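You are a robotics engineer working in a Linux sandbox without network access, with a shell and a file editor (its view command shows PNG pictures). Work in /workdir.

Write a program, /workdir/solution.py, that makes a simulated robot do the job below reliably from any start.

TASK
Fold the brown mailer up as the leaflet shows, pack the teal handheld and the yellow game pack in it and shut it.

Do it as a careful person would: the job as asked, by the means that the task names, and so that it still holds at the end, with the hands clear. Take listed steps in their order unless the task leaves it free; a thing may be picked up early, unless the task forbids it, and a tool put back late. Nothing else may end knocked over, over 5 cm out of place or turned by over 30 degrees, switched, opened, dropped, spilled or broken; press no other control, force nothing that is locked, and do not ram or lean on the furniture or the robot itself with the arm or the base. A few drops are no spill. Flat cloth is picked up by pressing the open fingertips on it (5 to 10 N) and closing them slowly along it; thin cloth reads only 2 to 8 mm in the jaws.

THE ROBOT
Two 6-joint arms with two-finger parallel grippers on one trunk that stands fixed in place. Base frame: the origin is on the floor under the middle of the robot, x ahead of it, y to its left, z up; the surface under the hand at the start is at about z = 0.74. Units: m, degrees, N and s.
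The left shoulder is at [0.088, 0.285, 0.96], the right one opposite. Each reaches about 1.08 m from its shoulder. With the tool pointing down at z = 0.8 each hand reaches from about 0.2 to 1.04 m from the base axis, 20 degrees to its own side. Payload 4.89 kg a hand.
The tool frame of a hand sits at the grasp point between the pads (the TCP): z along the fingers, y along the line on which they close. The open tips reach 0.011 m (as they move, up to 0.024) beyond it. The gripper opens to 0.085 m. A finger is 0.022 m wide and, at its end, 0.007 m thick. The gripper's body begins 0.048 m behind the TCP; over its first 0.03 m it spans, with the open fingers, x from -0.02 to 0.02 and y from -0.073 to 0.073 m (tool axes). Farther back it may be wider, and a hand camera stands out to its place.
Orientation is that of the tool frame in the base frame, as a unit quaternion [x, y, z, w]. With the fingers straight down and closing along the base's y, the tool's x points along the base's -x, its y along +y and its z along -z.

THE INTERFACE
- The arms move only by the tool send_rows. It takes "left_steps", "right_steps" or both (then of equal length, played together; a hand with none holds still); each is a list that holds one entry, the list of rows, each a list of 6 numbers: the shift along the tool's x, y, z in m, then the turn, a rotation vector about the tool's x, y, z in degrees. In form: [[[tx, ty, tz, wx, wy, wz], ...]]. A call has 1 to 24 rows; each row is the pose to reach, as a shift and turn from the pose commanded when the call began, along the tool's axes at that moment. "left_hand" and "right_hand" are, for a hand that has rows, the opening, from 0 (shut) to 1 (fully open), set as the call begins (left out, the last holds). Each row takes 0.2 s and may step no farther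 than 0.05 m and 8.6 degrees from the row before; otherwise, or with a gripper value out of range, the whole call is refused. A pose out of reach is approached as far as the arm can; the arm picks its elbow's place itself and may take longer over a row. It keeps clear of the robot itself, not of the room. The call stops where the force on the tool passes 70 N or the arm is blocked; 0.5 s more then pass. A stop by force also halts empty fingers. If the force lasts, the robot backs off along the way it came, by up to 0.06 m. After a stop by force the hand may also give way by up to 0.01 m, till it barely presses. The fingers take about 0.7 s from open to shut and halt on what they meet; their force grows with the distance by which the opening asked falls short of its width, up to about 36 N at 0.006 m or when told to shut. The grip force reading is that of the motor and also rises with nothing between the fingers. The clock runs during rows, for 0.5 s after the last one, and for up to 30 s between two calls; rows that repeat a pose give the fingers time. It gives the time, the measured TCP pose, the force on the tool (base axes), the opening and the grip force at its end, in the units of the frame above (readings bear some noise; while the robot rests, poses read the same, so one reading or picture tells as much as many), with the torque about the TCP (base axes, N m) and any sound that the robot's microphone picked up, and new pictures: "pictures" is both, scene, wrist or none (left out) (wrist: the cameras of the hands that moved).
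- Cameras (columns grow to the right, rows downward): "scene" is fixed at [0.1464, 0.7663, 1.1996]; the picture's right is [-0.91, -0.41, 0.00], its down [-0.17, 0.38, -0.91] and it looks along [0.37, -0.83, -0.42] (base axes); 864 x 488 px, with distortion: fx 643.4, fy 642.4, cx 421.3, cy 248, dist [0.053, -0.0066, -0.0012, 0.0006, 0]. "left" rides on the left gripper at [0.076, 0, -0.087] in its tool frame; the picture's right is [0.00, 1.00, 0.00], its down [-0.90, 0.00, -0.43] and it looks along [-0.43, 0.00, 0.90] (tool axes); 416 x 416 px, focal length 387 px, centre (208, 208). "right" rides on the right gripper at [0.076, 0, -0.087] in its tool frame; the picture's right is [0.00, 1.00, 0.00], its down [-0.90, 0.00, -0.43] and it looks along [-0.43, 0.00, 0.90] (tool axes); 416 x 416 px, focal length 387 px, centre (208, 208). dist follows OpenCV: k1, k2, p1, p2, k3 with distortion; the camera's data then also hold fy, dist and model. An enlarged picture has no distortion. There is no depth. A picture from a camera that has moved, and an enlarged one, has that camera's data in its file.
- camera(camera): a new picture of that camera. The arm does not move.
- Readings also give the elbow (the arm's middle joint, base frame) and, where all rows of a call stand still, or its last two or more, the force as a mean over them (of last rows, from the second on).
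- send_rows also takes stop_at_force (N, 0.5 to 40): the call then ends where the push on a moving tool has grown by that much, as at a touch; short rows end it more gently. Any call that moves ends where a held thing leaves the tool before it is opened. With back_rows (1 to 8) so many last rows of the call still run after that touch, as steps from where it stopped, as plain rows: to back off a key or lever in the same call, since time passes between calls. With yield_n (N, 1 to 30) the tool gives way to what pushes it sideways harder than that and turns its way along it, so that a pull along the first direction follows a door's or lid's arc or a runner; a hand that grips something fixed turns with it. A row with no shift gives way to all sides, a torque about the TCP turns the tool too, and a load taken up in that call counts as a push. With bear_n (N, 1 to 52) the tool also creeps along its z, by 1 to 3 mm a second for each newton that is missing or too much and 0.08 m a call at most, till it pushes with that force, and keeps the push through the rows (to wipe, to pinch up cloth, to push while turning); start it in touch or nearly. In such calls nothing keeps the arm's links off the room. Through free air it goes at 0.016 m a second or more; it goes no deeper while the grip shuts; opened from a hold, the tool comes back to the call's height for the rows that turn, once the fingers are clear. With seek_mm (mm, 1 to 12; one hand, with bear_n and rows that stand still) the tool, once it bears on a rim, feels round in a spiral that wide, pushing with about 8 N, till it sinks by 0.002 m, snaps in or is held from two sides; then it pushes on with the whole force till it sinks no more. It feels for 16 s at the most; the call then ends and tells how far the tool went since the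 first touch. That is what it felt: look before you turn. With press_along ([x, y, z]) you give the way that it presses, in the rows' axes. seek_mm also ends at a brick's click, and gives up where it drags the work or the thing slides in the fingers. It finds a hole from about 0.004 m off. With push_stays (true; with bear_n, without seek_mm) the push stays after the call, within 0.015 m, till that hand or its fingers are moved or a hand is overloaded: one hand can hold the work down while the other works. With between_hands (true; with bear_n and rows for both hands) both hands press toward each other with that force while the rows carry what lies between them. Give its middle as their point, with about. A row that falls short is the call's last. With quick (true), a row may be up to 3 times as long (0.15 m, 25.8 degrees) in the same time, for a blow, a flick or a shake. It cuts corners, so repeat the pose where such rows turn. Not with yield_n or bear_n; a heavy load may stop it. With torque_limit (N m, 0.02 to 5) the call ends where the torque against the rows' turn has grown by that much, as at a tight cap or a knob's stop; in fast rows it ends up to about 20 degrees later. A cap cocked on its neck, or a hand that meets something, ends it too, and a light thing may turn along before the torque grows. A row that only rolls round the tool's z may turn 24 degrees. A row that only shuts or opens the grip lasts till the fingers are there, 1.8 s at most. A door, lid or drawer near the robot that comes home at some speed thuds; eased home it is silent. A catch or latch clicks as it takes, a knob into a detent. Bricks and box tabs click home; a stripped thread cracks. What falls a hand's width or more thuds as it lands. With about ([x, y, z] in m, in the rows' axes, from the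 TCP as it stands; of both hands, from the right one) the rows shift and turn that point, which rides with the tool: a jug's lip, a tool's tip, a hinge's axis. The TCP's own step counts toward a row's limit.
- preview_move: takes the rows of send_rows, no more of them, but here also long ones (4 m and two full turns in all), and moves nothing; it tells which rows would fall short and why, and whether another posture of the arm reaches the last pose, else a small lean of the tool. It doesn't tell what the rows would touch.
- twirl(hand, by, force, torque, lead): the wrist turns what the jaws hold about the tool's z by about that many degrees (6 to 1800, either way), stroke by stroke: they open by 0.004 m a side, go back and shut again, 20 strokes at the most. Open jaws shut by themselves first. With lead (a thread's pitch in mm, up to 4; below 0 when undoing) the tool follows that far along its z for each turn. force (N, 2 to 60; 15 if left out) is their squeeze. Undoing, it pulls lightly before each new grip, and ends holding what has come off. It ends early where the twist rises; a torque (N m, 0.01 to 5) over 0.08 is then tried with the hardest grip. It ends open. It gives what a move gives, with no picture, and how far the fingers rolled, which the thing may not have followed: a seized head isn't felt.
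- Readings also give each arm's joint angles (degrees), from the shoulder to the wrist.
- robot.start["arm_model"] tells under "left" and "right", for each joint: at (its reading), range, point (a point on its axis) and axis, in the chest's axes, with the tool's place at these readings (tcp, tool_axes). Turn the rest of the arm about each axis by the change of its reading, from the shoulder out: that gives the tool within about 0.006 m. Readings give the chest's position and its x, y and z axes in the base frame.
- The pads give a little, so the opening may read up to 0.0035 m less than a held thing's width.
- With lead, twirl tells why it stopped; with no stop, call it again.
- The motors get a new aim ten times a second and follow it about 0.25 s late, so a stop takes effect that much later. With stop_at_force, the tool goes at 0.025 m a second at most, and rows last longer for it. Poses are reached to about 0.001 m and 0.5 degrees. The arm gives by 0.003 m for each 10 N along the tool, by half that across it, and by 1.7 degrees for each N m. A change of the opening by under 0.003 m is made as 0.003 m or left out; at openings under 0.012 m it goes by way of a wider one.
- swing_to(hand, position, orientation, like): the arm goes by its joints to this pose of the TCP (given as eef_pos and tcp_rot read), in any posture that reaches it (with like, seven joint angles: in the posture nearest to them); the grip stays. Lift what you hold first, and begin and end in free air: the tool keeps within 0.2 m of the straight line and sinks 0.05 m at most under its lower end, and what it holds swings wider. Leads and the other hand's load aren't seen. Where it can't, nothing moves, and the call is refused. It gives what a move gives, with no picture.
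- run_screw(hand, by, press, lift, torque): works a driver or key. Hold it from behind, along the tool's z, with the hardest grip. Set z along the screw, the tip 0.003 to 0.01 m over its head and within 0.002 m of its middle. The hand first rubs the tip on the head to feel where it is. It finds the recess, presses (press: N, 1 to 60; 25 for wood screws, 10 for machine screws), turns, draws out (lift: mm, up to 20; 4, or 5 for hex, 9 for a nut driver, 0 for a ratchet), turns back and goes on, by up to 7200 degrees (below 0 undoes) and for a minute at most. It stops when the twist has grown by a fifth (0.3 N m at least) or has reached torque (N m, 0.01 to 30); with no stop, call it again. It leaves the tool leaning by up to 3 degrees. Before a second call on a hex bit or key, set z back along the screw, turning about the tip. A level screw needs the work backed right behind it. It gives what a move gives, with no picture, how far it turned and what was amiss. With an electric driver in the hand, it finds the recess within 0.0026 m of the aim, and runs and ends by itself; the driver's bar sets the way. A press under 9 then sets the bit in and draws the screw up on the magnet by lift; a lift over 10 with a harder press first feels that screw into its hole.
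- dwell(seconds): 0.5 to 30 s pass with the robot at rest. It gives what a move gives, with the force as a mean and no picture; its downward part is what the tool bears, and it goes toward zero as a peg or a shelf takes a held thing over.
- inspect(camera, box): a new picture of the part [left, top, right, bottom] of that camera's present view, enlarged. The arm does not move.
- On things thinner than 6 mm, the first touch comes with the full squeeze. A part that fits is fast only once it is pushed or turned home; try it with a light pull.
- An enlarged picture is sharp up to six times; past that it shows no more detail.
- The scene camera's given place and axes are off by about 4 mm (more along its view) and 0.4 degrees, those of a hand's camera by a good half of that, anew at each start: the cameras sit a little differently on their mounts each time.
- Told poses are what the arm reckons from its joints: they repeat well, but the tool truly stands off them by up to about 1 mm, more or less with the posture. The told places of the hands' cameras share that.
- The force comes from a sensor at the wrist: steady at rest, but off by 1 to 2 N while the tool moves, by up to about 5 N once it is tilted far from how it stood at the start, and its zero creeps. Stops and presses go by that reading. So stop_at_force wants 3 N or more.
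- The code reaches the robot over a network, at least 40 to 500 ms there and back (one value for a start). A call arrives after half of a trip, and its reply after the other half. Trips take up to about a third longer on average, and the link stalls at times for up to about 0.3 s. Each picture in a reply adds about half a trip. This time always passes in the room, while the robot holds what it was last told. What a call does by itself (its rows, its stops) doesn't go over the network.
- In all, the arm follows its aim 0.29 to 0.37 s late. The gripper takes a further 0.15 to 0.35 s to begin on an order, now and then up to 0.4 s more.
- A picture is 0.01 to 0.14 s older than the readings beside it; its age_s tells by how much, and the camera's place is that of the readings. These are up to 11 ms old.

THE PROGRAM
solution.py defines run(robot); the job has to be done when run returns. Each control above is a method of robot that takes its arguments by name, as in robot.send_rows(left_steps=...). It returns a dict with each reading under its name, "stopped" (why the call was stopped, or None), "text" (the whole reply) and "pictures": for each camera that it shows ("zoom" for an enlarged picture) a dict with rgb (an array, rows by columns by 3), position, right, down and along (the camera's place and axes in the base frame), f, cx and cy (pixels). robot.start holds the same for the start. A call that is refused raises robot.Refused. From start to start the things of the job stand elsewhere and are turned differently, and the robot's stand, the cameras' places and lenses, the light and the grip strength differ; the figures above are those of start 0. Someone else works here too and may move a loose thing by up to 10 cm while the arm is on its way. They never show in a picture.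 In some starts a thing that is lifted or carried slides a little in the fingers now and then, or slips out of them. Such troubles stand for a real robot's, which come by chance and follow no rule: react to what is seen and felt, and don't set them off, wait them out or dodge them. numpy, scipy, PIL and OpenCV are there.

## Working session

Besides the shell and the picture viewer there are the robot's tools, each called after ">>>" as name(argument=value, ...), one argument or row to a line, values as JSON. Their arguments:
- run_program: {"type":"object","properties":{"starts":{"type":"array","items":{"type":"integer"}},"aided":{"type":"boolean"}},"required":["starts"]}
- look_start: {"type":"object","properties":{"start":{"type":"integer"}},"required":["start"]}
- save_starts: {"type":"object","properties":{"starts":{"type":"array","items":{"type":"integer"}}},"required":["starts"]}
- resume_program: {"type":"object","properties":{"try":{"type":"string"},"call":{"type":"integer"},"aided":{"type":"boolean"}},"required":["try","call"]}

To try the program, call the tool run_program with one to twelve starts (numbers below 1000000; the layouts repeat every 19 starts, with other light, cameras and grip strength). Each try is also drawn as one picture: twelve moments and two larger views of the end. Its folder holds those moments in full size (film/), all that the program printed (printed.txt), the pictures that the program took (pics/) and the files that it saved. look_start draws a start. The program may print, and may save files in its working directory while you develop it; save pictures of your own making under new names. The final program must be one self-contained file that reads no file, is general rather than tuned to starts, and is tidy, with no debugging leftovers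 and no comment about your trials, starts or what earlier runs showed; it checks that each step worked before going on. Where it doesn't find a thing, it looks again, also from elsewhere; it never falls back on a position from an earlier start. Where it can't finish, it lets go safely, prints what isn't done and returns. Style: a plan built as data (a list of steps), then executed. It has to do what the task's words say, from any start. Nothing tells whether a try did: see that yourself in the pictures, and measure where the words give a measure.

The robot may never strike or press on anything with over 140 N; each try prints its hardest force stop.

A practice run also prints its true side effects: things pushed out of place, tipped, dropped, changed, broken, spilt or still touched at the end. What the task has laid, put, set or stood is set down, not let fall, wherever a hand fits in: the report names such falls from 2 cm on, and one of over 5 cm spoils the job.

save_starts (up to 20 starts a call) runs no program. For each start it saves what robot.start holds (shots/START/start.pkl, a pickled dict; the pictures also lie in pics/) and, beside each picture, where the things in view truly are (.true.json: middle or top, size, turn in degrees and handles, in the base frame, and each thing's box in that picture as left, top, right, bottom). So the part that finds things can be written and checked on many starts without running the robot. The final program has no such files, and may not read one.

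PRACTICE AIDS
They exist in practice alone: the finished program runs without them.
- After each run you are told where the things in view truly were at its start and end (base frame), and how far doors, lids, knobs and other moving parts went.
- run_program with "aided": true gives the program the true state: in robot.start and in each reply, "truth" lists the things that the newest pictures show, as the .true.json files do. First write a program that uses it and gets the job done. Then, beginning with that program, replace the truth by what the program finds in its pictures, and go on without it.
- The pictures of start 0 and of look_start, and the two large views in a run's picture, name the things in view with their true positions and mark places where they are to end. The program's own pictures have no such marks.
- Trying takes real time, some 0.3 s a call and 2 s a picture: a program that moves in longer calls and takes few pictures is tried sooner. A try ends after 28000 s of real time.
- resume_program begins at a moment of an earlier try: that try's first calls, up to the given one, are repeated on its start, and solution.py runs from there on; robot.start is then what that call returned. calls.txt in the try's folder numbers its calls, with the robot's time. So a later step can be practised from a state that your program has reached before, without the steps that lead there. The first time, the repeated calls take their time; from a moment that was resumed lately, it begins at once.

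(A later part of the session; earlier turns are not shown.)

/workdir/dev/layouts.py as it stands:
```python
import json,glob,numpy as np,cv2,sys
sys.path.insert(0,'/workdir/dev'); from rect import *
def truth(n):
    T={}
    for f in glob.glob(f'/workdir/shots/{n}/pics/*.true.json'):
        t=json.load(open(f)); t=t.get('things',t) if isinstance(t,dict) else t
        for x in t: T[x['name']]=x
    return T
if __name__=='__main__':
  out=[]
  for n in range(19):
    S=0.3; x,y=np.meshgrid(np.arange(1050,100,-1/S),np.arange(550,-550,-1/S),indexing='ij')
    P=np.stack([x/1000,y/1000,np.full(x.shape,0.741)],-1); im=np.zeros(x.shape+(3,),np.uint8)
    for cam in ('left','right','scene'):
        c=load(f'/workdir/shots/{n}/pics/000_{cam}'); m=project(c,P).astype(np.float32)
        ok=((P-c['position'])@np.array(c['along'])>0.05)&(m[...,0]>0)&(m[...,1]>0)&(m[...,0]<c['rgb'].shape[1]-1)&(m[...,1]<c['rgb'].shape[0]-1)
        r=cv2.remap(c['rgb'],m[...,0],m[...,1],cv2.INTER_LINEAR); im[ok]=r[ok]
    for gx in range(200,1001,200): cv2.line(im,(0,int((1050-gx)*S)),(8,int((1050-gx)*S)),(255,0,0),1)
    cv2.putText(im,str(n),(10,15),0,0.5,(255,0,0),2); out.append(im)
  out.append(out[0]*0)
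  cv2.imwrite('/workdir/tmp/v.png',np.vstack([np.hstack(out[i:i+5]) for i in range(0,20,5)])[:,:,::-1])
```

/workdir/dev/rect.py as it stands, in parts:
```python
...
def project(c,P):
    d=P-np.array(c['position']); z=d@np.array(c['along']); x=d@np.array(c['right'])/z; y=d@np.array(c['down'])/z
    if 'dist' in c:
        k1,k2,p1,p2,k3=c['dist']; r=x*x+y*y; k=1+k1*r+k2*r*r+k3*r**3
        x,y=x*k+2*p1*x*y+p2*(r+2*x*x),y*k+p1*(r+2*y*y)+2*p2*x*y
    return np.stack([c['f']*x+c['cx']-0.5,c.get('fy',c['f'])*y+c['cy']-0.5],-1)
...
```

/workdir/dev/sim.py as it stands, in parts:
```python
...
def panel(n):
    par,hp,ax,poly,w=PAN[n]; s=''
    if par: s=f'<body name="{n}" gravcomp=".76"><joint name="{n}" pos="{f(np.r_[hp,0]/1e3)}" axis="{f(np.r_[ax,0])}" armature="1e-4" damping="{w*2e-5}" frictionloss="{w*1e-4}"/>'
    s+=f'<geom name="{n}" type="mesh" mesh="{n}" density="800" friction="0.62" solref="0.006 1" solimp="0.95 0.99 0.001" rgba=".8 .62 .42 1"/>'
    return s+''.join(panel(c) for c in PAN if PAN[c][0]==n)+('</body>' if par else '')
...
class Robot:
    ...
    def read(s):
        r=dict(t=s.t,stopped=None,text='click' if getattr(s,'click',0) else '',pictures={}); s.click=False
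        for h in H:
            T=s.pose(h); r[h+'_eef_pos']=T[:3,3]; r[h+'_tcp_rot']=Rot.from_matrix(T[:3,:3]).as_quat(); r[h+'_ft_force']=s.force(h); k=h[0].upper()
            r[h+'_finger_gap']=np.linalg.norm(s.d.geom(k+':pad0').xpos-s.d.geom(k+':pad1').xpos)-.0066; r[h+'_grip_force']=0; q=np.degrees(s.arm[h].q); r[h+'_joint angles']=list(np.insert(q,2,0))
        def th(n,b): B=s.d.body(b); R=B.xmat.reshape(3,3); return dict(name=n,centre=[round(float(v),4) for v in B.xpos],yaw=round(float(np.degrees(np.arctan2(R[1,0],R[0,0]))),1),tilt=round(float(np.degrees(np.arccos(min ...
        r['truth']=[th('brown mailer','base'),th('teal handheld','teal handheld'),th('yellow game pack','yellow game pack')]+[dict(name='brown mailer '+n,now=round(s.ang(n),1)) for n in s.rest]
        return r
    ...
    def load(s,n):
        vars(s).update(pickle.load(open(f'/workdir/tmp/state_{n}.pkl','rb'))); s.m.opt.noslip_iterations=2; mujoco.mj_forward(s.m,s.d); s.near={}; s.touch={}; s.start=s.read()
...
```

View /workdir/tmp/m.png

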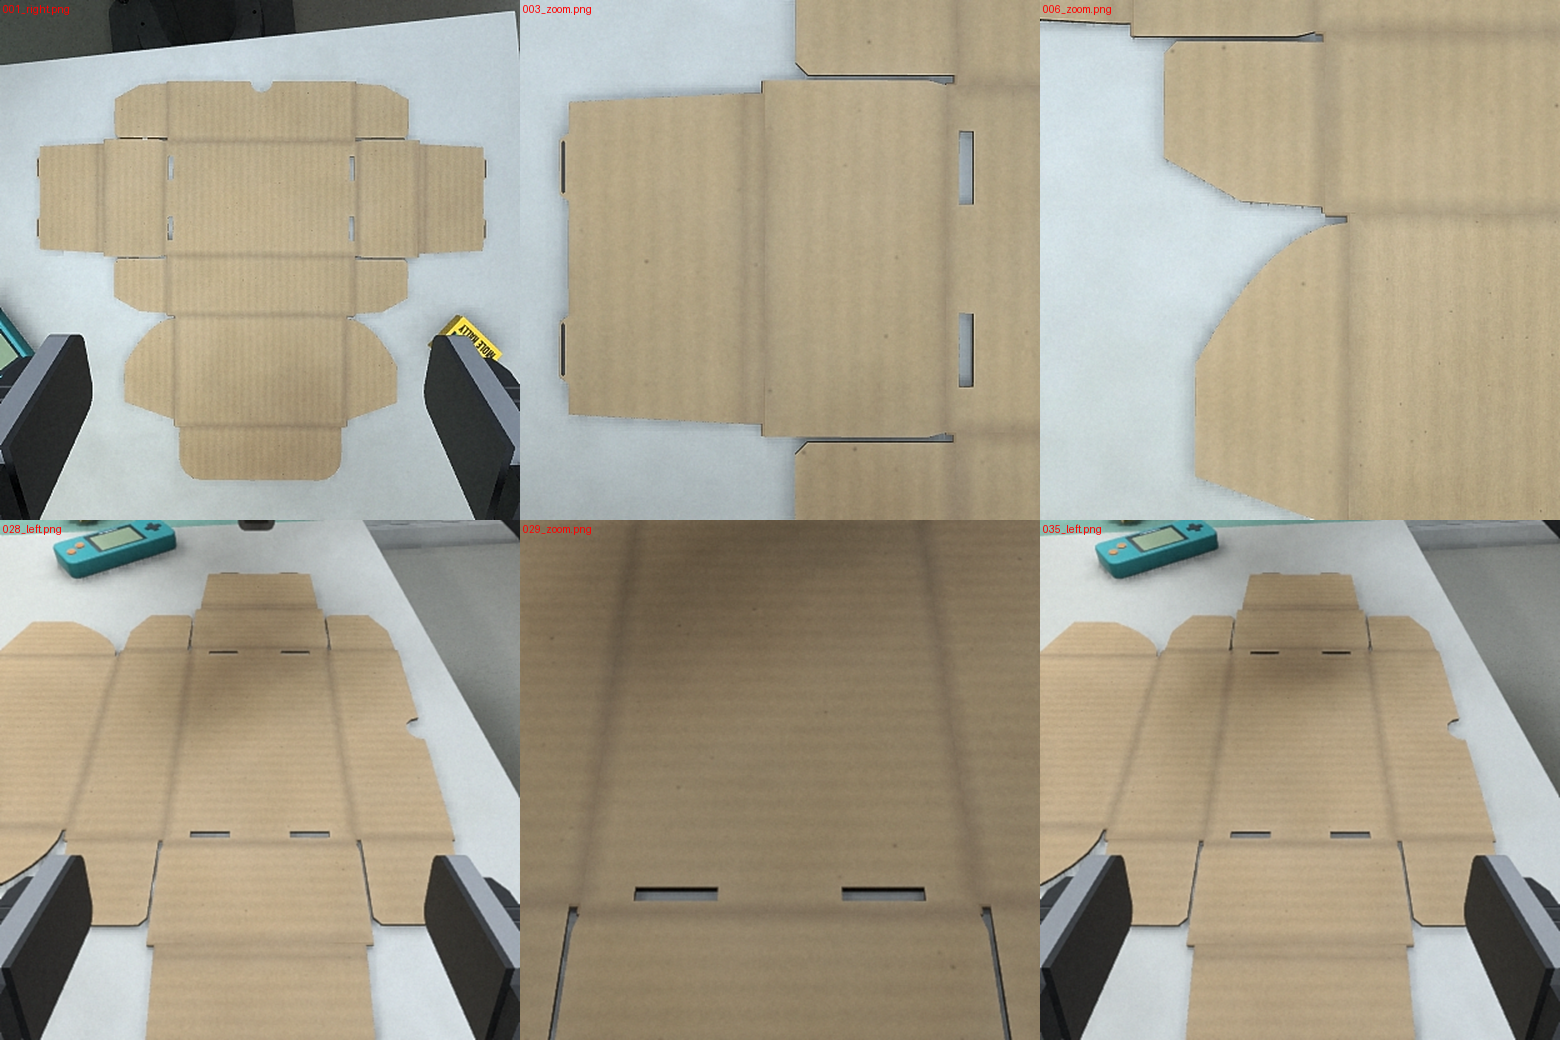

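```bash
cd /workdir; cat > tmp/col.py <<'E'
import sys; sys.path.insert(0,'dev')
from layouts import *
def white(rgb):
    p=rgb[::3,::3].reshape(-1,3).astype(float); hi,lo=p.max(1),p.min(1)
    p=p[(hi-lo<.22*hi)&(hi>90)&(hi<250)]; w=np.median(p/p.mean(1,keepdims=True),0); return w
for n in range(19):
    T=truth(n); c=load(f'shots/{n}/pics/000_scene'); w=white(c['rgb']); im=np.clip(c['rgb']/w/255,0,None).astype(np.float32); hsv=cv2.cvtColor(im,cv2.COLOR_RGB2HSV)
    def at(p,r=3):
        x,y=project(c,np.array(p)).round().astype(int); return np.median(hsv[y-r:y+r+1,x-r:x+r+1].reshape(-1,3),0)
    def cls(k,lo,hi):
        x,y=project(c,np.array(T[k]['centre'])).round().astype(int); p=hsv[max(0,y-22):y+22,x-30:x+30].reshape(-1,3); p=p[(p[:,0]>lo)&(p[:,0]<hi)&(p[:,1]>.5)]
        return ' '.join('%.0f/%.2f'%(a,b) for a,b in np.percentile(p[:,:2],[15,50,85],axis=0))
    b=T['brown mailer']['centre']; f=lambda a:'%3.0f %.2f %.2f'%tuple(a)
    print(n,w.round(2),'brown',f(at(b)),'| mat',f(at([.45,-.55,.74])) if 0<project(c,np.array([.45,-.55,.74]))[1]<480 and 0<project(c,np.array([.45,-.55,.74]))[0]<860 else '','| teal',cls('teal handheld',150,220),'| yel',cls('yellow game pack',40,70))
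E
python3 tmp/col.py 2>&1 | cut -c1-190
```

```text
0 [0.93 1.   1.06] brown  31 0.29 0.91 | mat 170 0.25 0.74 | teal 184/0.52 186/0.59 188/0.65 | yel 42/0.55 45/0.65 50/0.69
1 [0.98 1.   1.01] brown  32 0.31 0.76 | mat 167 0.26 0.63 | teal 182/0.54 184/0.60 186/0.66 | yel 43/0.58 44/0.68 48/0.75
2 [1.03 0.99 0.97] brown  33 0.31 0.75 | mat  | teal 184/0.53 186/0.57 187/0.62 | yel 43/0.55 44/0.70 46/0.73
3 [1. 1. 1.] brown  33 0.30 0.74 | mat  | teal 178/0.53 183/0.57 186/0.64 | yel 44/0.56 45/0.71 50/0.75
4 [1.01 1.   0.99] brown  32 0.31 0.73 | mat  | teal 185/0.53 186/0.57 187/0.60 | yel 43/0.58 44/0.68 47/0.72
5 [1.03 0.99 0.98] brown  32 0.31 0.77 | mat  | teal 177/0.56 180/0.65 187/0.68 | yel 43/0.56 44/0.71 45/0.75
6 [1.01 1.   0.99] brown  31 0.30 0.83 | mat  | teal 179/0.53 184/0.57 186/0.63 | yel 43/0.57 44/0.70 47/0.74
7 [1.01 1.   0.99] brown  33 0.31 0.75 | mat  | teal 179/0.53 184/0.58 185/0.63 | yel 43/0.57 45/0.69 47/0.74
8 [1.01 1.01 0.97] brown  33 0.31 0.70 | mat 166 0.25 0.60 | teal 182/0.53 184/0.58 186/0.64 | yel 43/0.57 44/0.71 45/0.73
9 [0.99 0.99 1.02] brown  32 0.29 0.84 | mat 167 0.23 0.69 | teal 183/0.54 185/0.59 186/0.63 | yel 43/0.58 44/0.71 46/0.73
10 [1.01 1.02 0.97] brown  32 0.30 0.82 | mat 168 0.26 0.61 | teal 181/0.52 183/0.56 185/0.62 | yel 43/0.56 44/0.70 45/0.73
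11 [1.01 1.   0.98] brown  32 0.31 0.75 | mat 166 0.25 0.59 | teal 183/0.53 186/0.59 187/0.64 | yel 43/0.58 46/0.67 49/0.76
12 [1.03 1.   0.97] brown  32 0.29 0.95 | mat 167 0.24 0.76 | teal 180/0.51 183/0.55 186/0.60 | yel 41/0.60 43/0.67 49/0.71
13 [1.03 1.   0.97] brown  32 0.31 0.73 | mat  | teal 181/0.53 184/0.56 186/0.63 | yel 42/0.57 44/0.67 46/0.74
14 [0.98 0.99 1.02] brown  32 0.30 0.83 | mat 166 0.25 0.71 | teal 182/0.53 184/0.56 186/0.62 | yel 43/0.53 44/0.66 49/0.70
15 [0.95 1.   1.05] brown  32 0.30 0.73 | mat 166 0.26 0.58 | teal 184/0.54 185/0.60 187/0.66 | yel 43/0.55 45/0.65 48/0.73
16 [0.97 1.01 1.01] brown  32 0.31 0.74 | mat 164 0.25 0.62 | teal 181/0.52 185/0.57 186/0.66 | yel 42/0.58 44/0.68 48/0.76
17 [1.04 0.99 0.97] brown  34 0.31 0.66 | mat 166 0.27 0.59 | teal 186/0.50 187/0.52 188/0.53 | yel 44/0.55 47/0.62 49/0.83
18 [0.96 1.01 1.03] brown  32 0.29 0.88 | mat  | teal 180/0.54 181/0.56 185/0.60 | yel 44/0.61 45/0.70 46/0.72
```

```bash
cd /workdir; mkdir -p src; cat > src/10_geometry.py <<'E'
"""Folds the brown mailer as its leaflet shows, packs the handheld and the game pack in it and shuts it.

Lengths are in mm, angles in degrees and forces in N. The mailer's own frame has its origin on the table under
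the middle of the floor panel, u to the right as seen from the front wall, v toward the lid and z up.
A side is -1 for left and +1 for right. One hand holds the mailer down while the other folds it.
"""
from dataclasses import dataclass, field
from functools import partial
from itertools import product
from typing import Callable, Optional

import cv2
import numpy as np
from scipy.ndimage import map_coordinates
from scipy.spatial.transform import Rotation

LEFT, RIGHT = -1, 1
SIDE_NAME = {LEFT: "left", RIGHT: "right"}
U, V, UP = np.eye(3)
TABLE = 740.0


class Trouble(Exception):
    """Something did not go as it should; the step can be tried again."""


# ---------------------------------------------------------------------------------------------- geometry

def sin(angle):
    return np.sin(np.radians(angle))


def cos(angle):
    return np.cos(np.radians(angle))


def bearing(x, y):
    return np.degrees(np.arctan2(y, x))


def wrap(angle, period=360):
    return (angle + period / 2) % period - period / 2


def unit(vector):
    return np.asarray(vector, float) / np.linalg.norm(vector)


def turn(axis, angle):
    return cv2.Rodrigues(np.asarray(axis, float) * np.radians(angle))[0]


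def axes(z, x):
    """The axes whose z is as given and whose x is as near as can be to the one given."""
    z = unit(z)
    x = unit(x - z * np.dot(x, z))
    return np.column_stack([x, np.cross(z, x), z])


def frame(position, rotation=np.eye(3)):
    result = np.eye(4)
    result[:3, :3], result[:3, 3] = rotation, position
    return result


def on_table(state):
    """The frame of a thing that lies at state's x, y and yaw."""
    return frame((state["x"], state["y"], TABLE + state.get("z", 0)), turn(UP, state["yaw"]))


def carry(transform, points):
    return np.asarray(points, float) @ transform[:3, :3].T + transform[:3, 3]


def turn_between(start, end):
    return Rotation.from_matrix(start[:3, :3].T @ end[:3, :3]).as_rotvec(degrees=True)


def distance(start, end):
    """The shift and the turn from one frame to another."""
    return np.linalg.norm(end[:3, 3] - start[:3, 3]), np.linalg.norm(turn_between(start, end))


def blend(start, end, share):
    return frame(start[:3, 3] + (end[:3, 3] - start[:3, 3]) * share,
                 start[:3, :3] @ turn(turn_between(start, end), share))


def rectangle(u0, u1, v0, v1):
    return [(u0, v0), (u1, v0), (u1, v1), (u0, v1)]


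def prism(outline, bottom, top):
    return np.array([(u, v, z) for z in (bottom, top) for u, v in outline])


# ---------------------------------------------------------------------------------------------- the things

CARD = 2.7              # thickness of the board; the creases lie in its middle plane
HALF = CARD / 2
WALL_V = 56.4           # creases of the front and back walls
WALL = 59.0             # height of these walls
LID = 109.5
FLAP = 52.6
WING_U = 84.5           # creases of the lid's wings
EAR_U = 92.5            # creases of the ears
SIDE_U = 95.9           # creases of the outer side walls
RIDGE_U = 158.0         # middle of the strip that becomes a side wall's ridge
TAB_U = 218.3           # free edge of an inner side wall
RIDGE_TOP = 61.6
LID_HINGE = np.array([0, WALL_V, HALF + WALL])


def blank():
    """The mailer's panels as laid flat: name -> (parent, point on the crease, its axis, outline)."""
    lid_v = WALL_V + WALL
    flap_v = lid_v + LID
    flap = [(80.7, flap_v), (80.7, 256.5), (79.1, 264.5), (74.5, 271.3), (67.7, 275.9), (59.7, flap_v + FLAP)]
    ear = [(EAR_U, 59.3), (140.5, 59.3), (144, 63), (144, 97), (119, 111), (EAR_U, 113.5)]
    wing = [(WING_U, 118), (92, 119), (100, 122), (110, 130), (120, 141), (134.3, 163), (134.3, 199.5), (WING_U, 218)]
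    inner = [(161.7, -53.6), (TAB_U, -50.6), (TAB_U, 50.6), (161.7, 53.6)]
    panels = {
        "floor": (None, None, None, rectangle(-SIDE_U, SIDE_U, -WALL_V, WALL_V)),
        "front": ("floor", -WALL_V * V, -U, rectangle(-EAR_U, EAR_U, -lid_v, -WALL_V)),
        "back": ("floor", WALL_V * V, U, rectangle(-EAR_U, EAR_U, WALL_V, lid_v)),
        "lid": ("back", lid_v * V, U, rectangle(-WING_U, WING_U, lid_v, flap_v)),
        "flap": ("lid", flap_v * V, U, flap + [(-u, v) for u, v in flap[::-1]]),
    }
    for side, name in SIDE_NAME.items():
        for part, parent, crease, outline in (
                ("front ear", "front", EAR_U, [(u, -v) for u, v in ear]),
                ("back ear", "back", EAR_U, ear),
                ("wing", "lid", WING_U, wing),
                ("outer", "floor", SIDE_U, rectangle(SIDE_U, 154.8, -58, 58)),
                ("ridge", f"{name} outer", 154.8, rectangle(154.8, 161.7, -53.8, 53.8)),
                ("inner", f"{name} ridge", 161.7, inner)):
            panels[f"{name} {part}"] = (parent, side * crease * U, -side * V, [(side * u, v) for u, v in outline])
    return panels


class Mailer:
    """Its state holds x, y, yaw and the angle of each panel's crease."""
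    name, colour = "mailer", "brown"
    panels = blank()
    slabs = {name: prism(panel[3], -HALF, HALF) for name, panel in panels.items()}
    flat = {name: 0.0 for name in panels if name != "floor"}

    def solids(self, state):
        frames = {"floor": on_table(state) @ frame(HALF * UP)}
        for name in self.flat:
            parent, point, axis, _ = self.panels[name]
            fold = turn(axis, state[name])
            frames[name] = frames[parent] @ frame(point - fold @ point, fold)
        return [carry(frames[name], slab) for name, slab in self.slabs.items()]


@dataclass(frozen=True)
class Item:
    """A flat block with rounded corners. Its state holds x, y, z and the yaw of its length."""
    name: str
    colour: str
    length: float
    width: float
    height: float
    rounding: float

    def solids(self, state):
        half = np.array([self.length, self.width]) / 2 - self.rounding
        outline = [half * np.sign([cos(corner), sin(corner)]) + self.rounding * np.array([cos(angle), sin(angle)])
                   for corner in (45, 135, 225, 315) for angle in (corner - 45, corner, corner + 45)]
        return [carry(on_table(state), prism(outline, 1, self.height - 1))]


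MAILER = Mailer()
HANDHELD = Item("handheld", "teal", 120, 52, 18, 8)
GAME_PACK = Item("game pack", "yellow", 52, 42, 17, 2)


E
cat > src/20_vision.py <<'E'
# ---------------------------------------------------------------------------------------------- seeing

COLOURS = {"brown": (12, 39.5, 0.17), "yellow": (39.5, 66, 0.42), "teal": (173, 205, 0.40)}  # hues, least saturation


def silhouette(shapes, size, scale=1.0):
    """A mask of the convex hulls of these sets of pixel positions."""
    mask = np.zeros(size, np.uint8)
    for pixels in shapes:
        corners = np.clip(((pixels + 0.5) * scale - 0.5) * 16, -1e5, 1e5).astype(np.int32)
        cv2.fillConvexPoly(mask, cv2.convexHull(corners), 1, shift=4)
    return mask


def block(size):
    return np.ones((size, size), np.uint8)


class View:
    """One picture with its camera. mount corrects the camera's told place: a shift and a turn in its own axes."""

    def __init__(self, picture, mount, occluders):
        rgb = picture["rgb"]
        self.focal, self.centre = picture["f"], np.array([picture["cx"], picture["cy"]]) - 0.5
        if "dist" in picture:
            lens = np.array([[self.focal, 0, self.centre[0]], [0, self.focal, self.centre[1]], [0, 0, 1]])
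            rgb = cv2.undistort(rgb, lens, np.asarray(picture["dist"], float))
        self.told = frame(1000 * np.asarray(picture["position"]),
                          axes(picture["along"], np.asarray(picture["right"], float)))
        self.mount, self.size, self.known = mount, rgb.shape[:2], {}
        self.rgb = (rgb / self.white(rgb) / 255).astype(np.float32)
        near = [part for part in occluders if (carry(np.linalg.inv(self.camera()), part)[:, 2] > 20).all()]
        self.hidden = cv2.dilate(silhouette([self.project(part) for part in near], self.size), block(9))

    @staticmethod
    def white(rgb):
        """The colour cast, from the grey parts of the picture."""
        pixels = rgb[::3, ::3].reshape(-1, 3).astype(float)
        high, low = pixels.max(1), pixels.min(1)
        grey = pixels[(high - low < 0.2 * high) & (high > 90) & (high < 252)]
        return np.median(grey / grey.mean(1, keepdims=True), 0) if len(grey) > 200 else np.ones(3)

    def camera(self):
        return self.told @ frame(self.mount[:3], turn(self.mount[3:], 1))

    def project(self, points):
        camera = self.camera()
        local = (points - camera[:3, 3]) @ camera[:3, :3]
        return local[..., :2] / np.maximum(local[..., 2:], 10) * self.focal + self.centre

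    def ground(self, pixels, height):
        """Where the rays of these pixels meet the plane at this height over the table."""
        camera = self.camera()
        rays = np.column_stack([(pixels - self.centre) / self.focal, np.ones(len(pixels))]) @ camera[:3, :3].T
        return camera[:2, 3] + rays[:, :2] * (TABLE + height - camera[2, 3]) / np.minimum(rays[:, 2:], -0.05)

    def open_at(self, pixels):
        """Which of these pixels lie in the picture and are not behind the robot."""
        return map_coordinates(self.hidden, np.moveaxis(pixels, -1, 0)[::-1], order=0, cval=1) == 0

    def area(self, colour):
        """For a colour: its mask, a small map of votes for and against it, and the distance from its edge."""
        if colour not in self.known:
            low, high, least = COLOURS[colour]
            fine = cv2.resize(cv2.GaussianBlur(self.rgb, (0, 0), 0.6), None, fx=2, fy=2, interpolation=cv2.INTER_CUBIC)
            hue, saturation, value = cv2.split(cv2.cvtColor(np.maximum(fine, 0), cv2.COLOR_RGB2HSV))
            mask = ((hue > low) & (hue < high) & (saturation > least) & (value > 0.08)).astype(np.uint8)
            mask = cv2.morphologyEx(cv2.morphologyEx(mask, cv2.MORPH_OPEN, block(3)), cv2.MORPH_CLOSE, block(7))
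            if colour != "brown":       # the items bear screens and labels within their colour
                outlines = cv2.findContours(mask, cv2.RETR_EXTERNAL, cv2.CHAIN_APPROX_SIMPLE)[0]
                mask = silhouette([outline[:, 0] for outline in outlines], mask.shape)
            outside, inside = (cv2.distanceTransform(part, cv2.DIST_L2, 5) for part in (1 - mask, mask))
            edge = np.minimum(outside, 200) - np.minimum(inside, 200) + mask - 0.5
            edge = cv2.resize(edge, self.size[::-1], interpolation=cv2.INTER_AREA) / 2
            votes = np.where(edge < 0, 1.0, -1.0) * (1 - self.hidden)
            self.known[colour] = edge < 0, cv2.resize(votes, None, fx=0.5, fy=0.5, interpolation=cv2.INTER_AREA), edge
        return self.known[colour]

    def blobs(self, colour):
        """The pixels of each patch of this colour, the largest first."""
        count, labels, stats, _ = cv2.connectedComponentsWithStats(self.area(colour)[0].astype(np.uint8))
        order = sorted(range(1, count), key=lambda label: -stats[label, cv2.CC_STAT_AREA])
        return [np.argwhere(labels == label)[:, ::-1] for label in order[:4] if stats[label, cv2.CC_STAT_AREA] > 40]

    def overlap(self, thing, state):
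        """Pixels of the thing's colour that it would cover in this state, less those of other colours."""
        votes = self.area(thing.colour)[1]
        return votes[silhouette([self.project(solid) for solid in thing.solids(state)], votes.shape, 0.5) > 0].sum()

    def outline(self, solids):
        """Samples of the visible outline of these solids, each as two corner numbers and a share between them."""
        shapes = [self.project(solid) for solid in solids]
        covered = cv2.morphologyEx(silhouette(shapes, self.size), cv2.MORPH_CLOSE, block(7))
        samples, first = [], 0
        for pixels in shapes:
            hull = cv2.convexHull(pixels.astype(np.float32), returnPoints=False)[:, 0]
            for a, b in zip(hull, np.roll(hull, -1)):
                along = pixels[b] - pixels[a]
                count = min(int(np.linalg.norm(along) / 4), 120)
                if count:
                    shares = (np.arange(count) + 0.5) / count
                    points = pixels[a] + shares[:, None] * along
                    beside = points + 2.5 * unit((along[1], -along[0]))
                    free = map_coordinates(covered, beside.T[::-1], order=0, cval=1) == 0
                    samples += [(first + a, first + b, share) for share in shares[free & self.open_at(points)]]
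            first += len(pixels)
        return np.array(samples).reshape(-1, 3)

    def misfit(self, thing, solids, samples):
        """How many pixels each sample of the outline lies outside the thing's colour."""
        corners, shares = np.vstack(solids)[samples[:, :2].astype(int)], samples[:, 2:]
        pixels = self.project(corners[:, 0] * (1 - shares) + corners[:, 1] * shares)
        return map_coordinates(self.area(thing.colour)[2], pixels.T[::-1], order=1, mode="nearest")

    def agreement(self, thing, state):
        """The share of the thing's outline that the picture bears out."""
        solids = thing.solids(state)
        misfit = self.misfit(thing, solids, self.outline(solids))
        return np.sum(abs(misfit) < 2) / max(len(misfit), 30)


def climb(view, thing, state, free):
    """Changes the free entries of the state in ever smaller steps while its overlap grows."""
    best = view.overlap(thing, state)
    for step in (16, 8, 4, 2):
        for _ in range(8):
            before = best
            for name, sign in product(free, (1, -1)):
                trial = {**state, name: state[name] + sign * step * (0.5 if name == "yaw" else 1)}
                score = view.overlap(thing, trial)
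                if score > best + (0 if name in PLACE else step):
                    state, best = trial, score
            if best == before:
                break
    return state


def refine(views, thing, state, free, mounts=()):
    """Fits the free entries of the state, and the given camera mounts, to the outlines in the views."""
    spread = np.array([50 if name in PLACE else 6 for name in free] + [3, 3, 4, 0.3, 0.3, 0.3] * len(mounts))
    change = np.zeros(len(spread))

    def changed(by):
        for number, mount in enumerate(mounts):
            mount[:] = by[len(free) + 6 * number:][:6]
        return {**state, **{name: state[name] + amount for name, amount in zip(free, by)}}

    def misfits(by):
        solids = thing.solids(changed(by))
        return np.concatenate([view.misfit(thing, solids, part) for view, part in zip(views, samples)])

    for softness in (6, 3, 1.5, 1):
        samples = [view.outline(thing.solids(changed(change))) for view in views]
        for _ in range(3):
            misfit = misfits(change)
            slope = np.column_stack([(misfits(change + nudge) - misfits(change - nudge)) / (2 * nudge.sum())
                                     for nudge in np.diag(np.minimum(spread / 10, 0.3))])
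            weighted = slope.T * 0.5 / (1 + (misfit / softness) ** 2) ** 2
            change -= np.linalg.solve(weighted @ slope + np.diag(spread ** -2.0),
                                      weighted @ misfit + change / spread ** 2)
    return changed(change)


PLACE = ["x", "y", "yaw"]


def match(view, thing, guesses, free=()):
    """The best fit that starts from one of these guesses, or None if the picture does not bear it out."""
    if not guesses:
        return None
    free = PLACE + list(free)
    state = max((climb(view, thing, guess, free) for guess in guesses), key=partial(view.overlap, thing))
    state = refine([view], thing, state, free)
    return state if view.agreement(thing, state) > 0.55 else None


def search_mailer(view, folds, yaws):
    """Looks for the mailer, folded as given, all over the picture."""
    guesses = []
    for pixels, yaw in product(view.blobs("brown")[:2], yaws):
        state = {**folds, "x": 0, "y": 0, "yaw": yaw}
        middle = np.vstack(MAILER.solids(state)).mean(0)
        state["x"], state["y"] = view.ground(pixels, middle[2] - TABLE).mean(0) - middle[:2]
        guesses.append(state)
    return match(view, MAILER, sorted(guesses, key=partial(view.overlap, MAILER))[-6:])


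def search_item(view, item, height=0.0):
    """Looks for an item that lies at this height over the table, all over the picture."""
    for pixels in view.blobs(item.colour):
        (x, y), sides, yaw = cv2.minAreaRect(view.ground(pixels, height + item.height / 2).astype(np.float32))
        if 0.6 * item.length < max(sides) < item.length + 60 and 0.6 * item.width < min(sides) < item.width + 60:
            state = match(view, item, [{"x": x, "y": y, "z": height, "yaw": yaw + more} for more in (0, 45, 90, 135)])
            if state:
                return state
    return None


E
cat > dev/vt.py <<'E'
import sys,pickle,time,glob; sys.path.insert(0,'/workdir/dev')
from layouts import truth
from rect import load
exec(open('/workdir/src/10_geometry.py').read()+open('/workdir/src/20_vision.py').read())
np.set_printoptions(precision=2,suppress=True,linewidth=200)
def overlay(view,things,scale=2):
    im=np.ascontiguousarray((np.clip(cv2.resize(view.rgb,None,fx=scale,fy=scale,interpolation=cv2.INTER_CUBIC),0,1)*255).astype(np.uint8)[:,:,::-1])
    h=cv2.resize(view.hidden,None,fx=scale,fy=scale,interpolation=cv2.INTER_NEAREST)>0; im[h]=im[h]*.6+np.array([60,0,60])
    for th,st in things:
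        if not st: continue
        so=th.solids(st); sm=view.outline(so); mf=view.misfit(th,so,sm); c=np.vstack(so)[sm[:,:2].astype(int)]; px=view.project(c[:,0]*(1-sm[:,2:])+c[:,1]*sm[:,2:])
        for p,m in zip(px,mf): cv2.circle(im,tuple(int(v) for v in ((p+.5)*scale-.5)*4),5,(0,200,0) if abs(m)<.7 else (0,0,255) if m>0 else (255,0,0),-1,shift=2)
    return im
def err(st,t,per=360): return 'none' if not st else '%5.1f %5.1f %5.1f'%(st['x']-t['centre'][0]*1e3,st['y']-t['centre'][1]*1e3,wrap(st['yaw']-t['yaw'],per))
if __name__=='__main__':
  for n in range(19):
    T=truth(n); st=pickle.load(open(f'shots/{n}/start.pkl','rb')); t0=time.time()
    v=View(st['pictures']['scene'],np.zeros(6),[]); m=search_mailer(v,MAILER.flat,range(0,360,15)); a=search_item(v,HANDHELD); b=search_item(v,GAME_PACK)
    print(n,err(m,T['brown mailer']),m and '%.2f'%v.agreement(MAILER,m),'|',err(a,T['teal handheld'],180),'|',err(b,T['yellow game pack'],180),'| %.1fs'%(time.time()-t0))
    cv2.imwrite(f'tmp/o{n}.png',overlay(v,[(MAILER,m),(HANDHELD,a),(GAME_PACK,b)]))
E
python3 dev/vt.py
```

```text
0   1.4   1.0  -0.3 0.99 |   0.9   0.6   3.1 |  -0.1   2.5   0.2 | 0.6s
1  -6.5   1.4  -0.3 0.99 |  -6.9   2.9   1.2 |  -6.7   2.5   0.1 | 0.6s
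2  -5.2  -0.8   0.2 0.98 |  -1.3   1.0  -1.6 | none | 0.6s
3  -2.2  -4.7  -0.5 0.96 |  -5.5  -1.8  -0.3 | none | 0.6s
4 -10.1  -4.6   0.1 0.99 |  -8.4  -0.7   2.9 | -12.3  -7.6   2.2 | 0.5s
5   3.8  -4.2  -0.7 1.00 |   1.9  -3.6  -0.9 | none | 0.5s
6   0.6 -15.6  -0.8 0.94 |  -4.7 -14.2  -3.3 | none | 0.5s
7   0.2   1.4  -0.4 0.99 |   1.0  -0.5  -0.0 | none | 0.7s
8   6.3  10.4   0.2 0.82 |   4.1  14.5   3.6 |   4.9   9.3  -0.6 | 0.6s
9  -0.9  -9.7  -0.3 0.97 |   1.1 -20.5  -1.6 |   0.6  -6.9   1.3 | 0.6s
10  -4.1  -0.7  -0.1 0.99 |  -2.8  -4.0  -2.3 |  -5.3   1.8   0.3 | 0.6s
11  -3.2  11.6   0.1 0.76 |  -4.1  17.8   1.6 |  -6.8  11.5   0.0 | 0.5s
12  -0.1 -15.6  -1.0 0.79 |   4.6 -30.9   0.6 |   2.1 -11.2  -0.8 | 0.6s
13   2.4   3.9   0.1 1.00 |   1.1   3.2  -6.6 | none | 0.6s
14  -3.0   1.1  -0.1 0.99 |  -3.5   5.4  -2.7 |  -5.6   2.6  -1.1 | 0.6s
15   2.5  -5.2  -0.9 0.77 |   8.3 -16.2  -0.1 |   8.3  -4.8  -1.4 | 0.6s
16   0.9   7.8  -0.8 0.98 | -609.0 330.2  80.4 | none | 0.6s
17   2.5 -11.9  -0.3 0.99 | 117.7 -358.9 -44.2 | none | 0.5s
18  -1.1   2.4   0.6 0.99 |  -1.9   1.9  -2.4 | none | 0.6s
```

```bash
cd /workdir && ls -la . src dev runs | head -120
```

```text
.:
total 80
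drwxr-xr-x 10 agent agent  4096 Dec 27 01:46 .
drwxr-xr-x 22 root  root   4096 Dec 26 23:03 ..
drwxr-xr-x  2 agent agent  4096 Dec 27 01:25 __pycache__
drwxr-xr-x  2 agent agent  4096 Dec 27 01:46 dev
-rwxr-xr-x  1 agent agent   211 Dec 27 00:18 l.sh
-rwxr-xr-x  1 agent agent   141 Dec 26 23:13 last.sh
-rwxr-xr-x  1 agent agent    83 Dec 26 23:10 mk.sh
drwxr-xr-x  2 agent agent  4096 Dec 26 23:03 pics
-rwxr-xr-x  1 agent agent   191 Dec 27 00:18 r.sh
drwxr-xr-x 45 agent agent  4096 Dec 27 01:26 runs
drwxr-xr-x 21 agent agent  4096 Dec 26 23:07 shots
-rw-r--r--  1 agent agent 18734 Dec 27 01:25 solution.py
drwxr-xr-x  2 agent agent  4096 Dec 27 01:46 src
drwxr-xr-x  3 agent agent  4096 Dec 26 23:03 start0
drwxr-xr-x  2 agent agent  4096 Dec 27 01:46 tmp

dev:
total 124
drwxr-xr-x  2 agent agent  4096 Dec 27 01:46 .
drwxr-xr-x 10 agent agent  4096 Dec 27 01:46 ..
-rw-r--r--  1 agent agent  1649 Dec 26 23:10 e1.py
-rw-r--r--  1 agent agent  1278 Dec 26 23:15 e2.py
-rw-r--r--  1 agent agent   768 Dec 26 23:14 e3.py
-rw-r--r--  1 agent agent  1577 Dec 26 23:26 e4.py
-rw-r--r--  1 agent agent  2129 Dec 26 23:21 e5.py
-rw-r--r--  1 agent agent   875 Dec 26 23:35 e6.py
-rw-r--r--  1 agent agent  1024 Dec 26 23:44 e7.py
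-rw-r--r--  1 agent agent  1447 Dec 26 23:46 e8.py
-rw-r--r--  1 agent agent   921 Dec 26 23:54 e9.py
-rwxr-xr-x  1 agent agent   137 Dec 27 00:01 go.sh
-rw-r--r--  1 agent agent  1198 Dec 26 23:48 layouts.py
-rw-r--r--  1 agent agent  7217 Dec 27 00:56 lib.py
-rw-r--r--  1 agent agent  7217 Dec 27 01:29 lib_v1.py
-rw-r--r--  1 agent agent   476 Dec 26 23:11 mont.py
-rw-r--r--  1 agent agent 11273 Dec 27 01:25 ops.py
-rw-r--r--  1 agent agent 11273 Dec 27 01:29 ops_v1.py
-rw-r--r--  1 agent agent  1336 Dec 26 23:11 rect.py
-rw-r--r--  1 agent agent 17932 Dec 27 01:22 sim.py
-rw-r--r--  1 agent agent  1657 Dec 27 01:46 vt.py

runs:
total 180
drwxr-xr-x 45 agent agent 4096 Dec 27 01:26 .
drwxr-xr-x 10 agent agent 4096 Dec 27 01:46 ..
drwxr-xr-x  4 agent agent 4096 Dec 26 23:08 002_start12
drwxr-xr-x  4 agent agent 4096 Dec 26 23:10 003_start4
drwxr-xr-x  4 agent agent 4096 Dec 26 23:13 004_start7
drwxr-xr-x  4 agent agent 4096 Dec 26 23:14 005_start7
drwxr-xr-x  4 agent agent 4096 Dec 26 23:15 006_start7
drwxr-xr-x  4 agent agent 4096 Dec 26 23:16 007_start7
drwxr-xr-x  4 agent agent 4096 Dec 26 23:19 008_start4
drwxr-xr-x  4 agent agent 4096 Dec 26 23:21 009_start4
drwxr-xr-x  4 agent agent 4096 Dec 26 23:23 010_start4
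drwxr-xr-x  4 agent agent 4096 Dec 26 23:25 011_start4
drwxr-xr-x  4 agent agent 4096 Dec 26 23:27 012_start4
drwxr-xr-x  4 agent agent 4096 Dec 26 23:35 013_start4
drwxr-xr-x  4 agent agent 4096 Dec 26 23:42 014_start4
drwxr-xr-x  4 agent agent 4096 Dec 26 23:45 015_start4
drwxr-xr-x  4 agent agent 4096 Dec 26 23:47 016_start4
drwxr-xr-x  4 agent agent 4096 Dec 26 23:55 017_start4
drwxr-xr-x  4 agent agent 4096 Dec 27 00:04 018_start4
drwxr-xr-x  4 agent agent 4096 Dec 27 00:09 019_start4
drwxr-xr-x  4 agent agent 4096 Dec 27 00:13 020_start4
drwxr-xr-x  4 agent agent 4096 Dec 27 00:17 021_start4
drwxr-xr-x  4 agent agent 4096 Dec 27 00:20 022_start4
drwxr-xr-x  4 agent agent 4096 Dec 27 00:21 023_start4
drwxr-xr-x  4 agent agent 4096 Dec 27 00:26 024_start4
drwxr-xr-x  4 agent agent 4096 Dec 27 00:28 025_start4
drwxr-xr-x  4 agent agent 4096 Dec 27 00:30 026_start4
drwxr-xr-x  4 agent agent 4096 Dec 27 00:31 027_start4
drwxr-xr-x  4 agent agent 4096 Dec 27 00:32 028_start4
drwxr-xr-x  4 agent agent 4096 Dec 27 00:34 029_start4
drwxr-xr-x  4 agent agent 4096 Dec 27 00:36 030_start4
drwxr-xr-x  4 agent agent 4096 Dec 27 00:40 031_start4
drwxr-xr-x  4 agent agent 4096 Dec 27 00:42 032_start4
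drwxr-xr-x  4 agent agent 4096 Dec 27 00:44 033_start4
drwxr-xr-x  4 agent agent 4096 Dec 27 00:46 034_start4
drwxr-xr-x  4 agent agent 4096 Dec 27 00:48 035_start4
drwxr-xr-x  4 agent agent 4096 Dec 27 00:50 036_start4
drwxr-xr-x  4 agent agent 4096 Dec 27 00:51 037_start4
drwxr-xr-x  4 agent agent 4096 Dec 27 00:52 038_start4
drwxr-xr-x  4 agent agent 4096 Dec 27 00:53 039_start4
drwxr-xr-x  4 agent agent 4096 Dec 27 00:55 040_start4
drwxr-xr-x  4 agent agent 4096 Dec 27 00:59 041_start4
drwxr-xr-x  4 agent agent 4096 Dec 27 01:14 042_start4
drwxr-xr-x  4 agent agent 4096 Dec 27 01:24 043_start4
drwxr-xr-x  4 agent agent 4096 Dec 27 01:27 044_start4

src:
total 28
drwxr-xr-x  2 agent agent  4096 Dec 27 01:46 .
drwxr-xr-x 10 agent agent  4096 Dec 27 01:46 ..
-rw-r--r--  1 agent agent  6491 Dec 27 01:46 10_geometry.py
-rw-r--r--  1 agent agent 10482 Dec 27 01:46 20_vision.py
```

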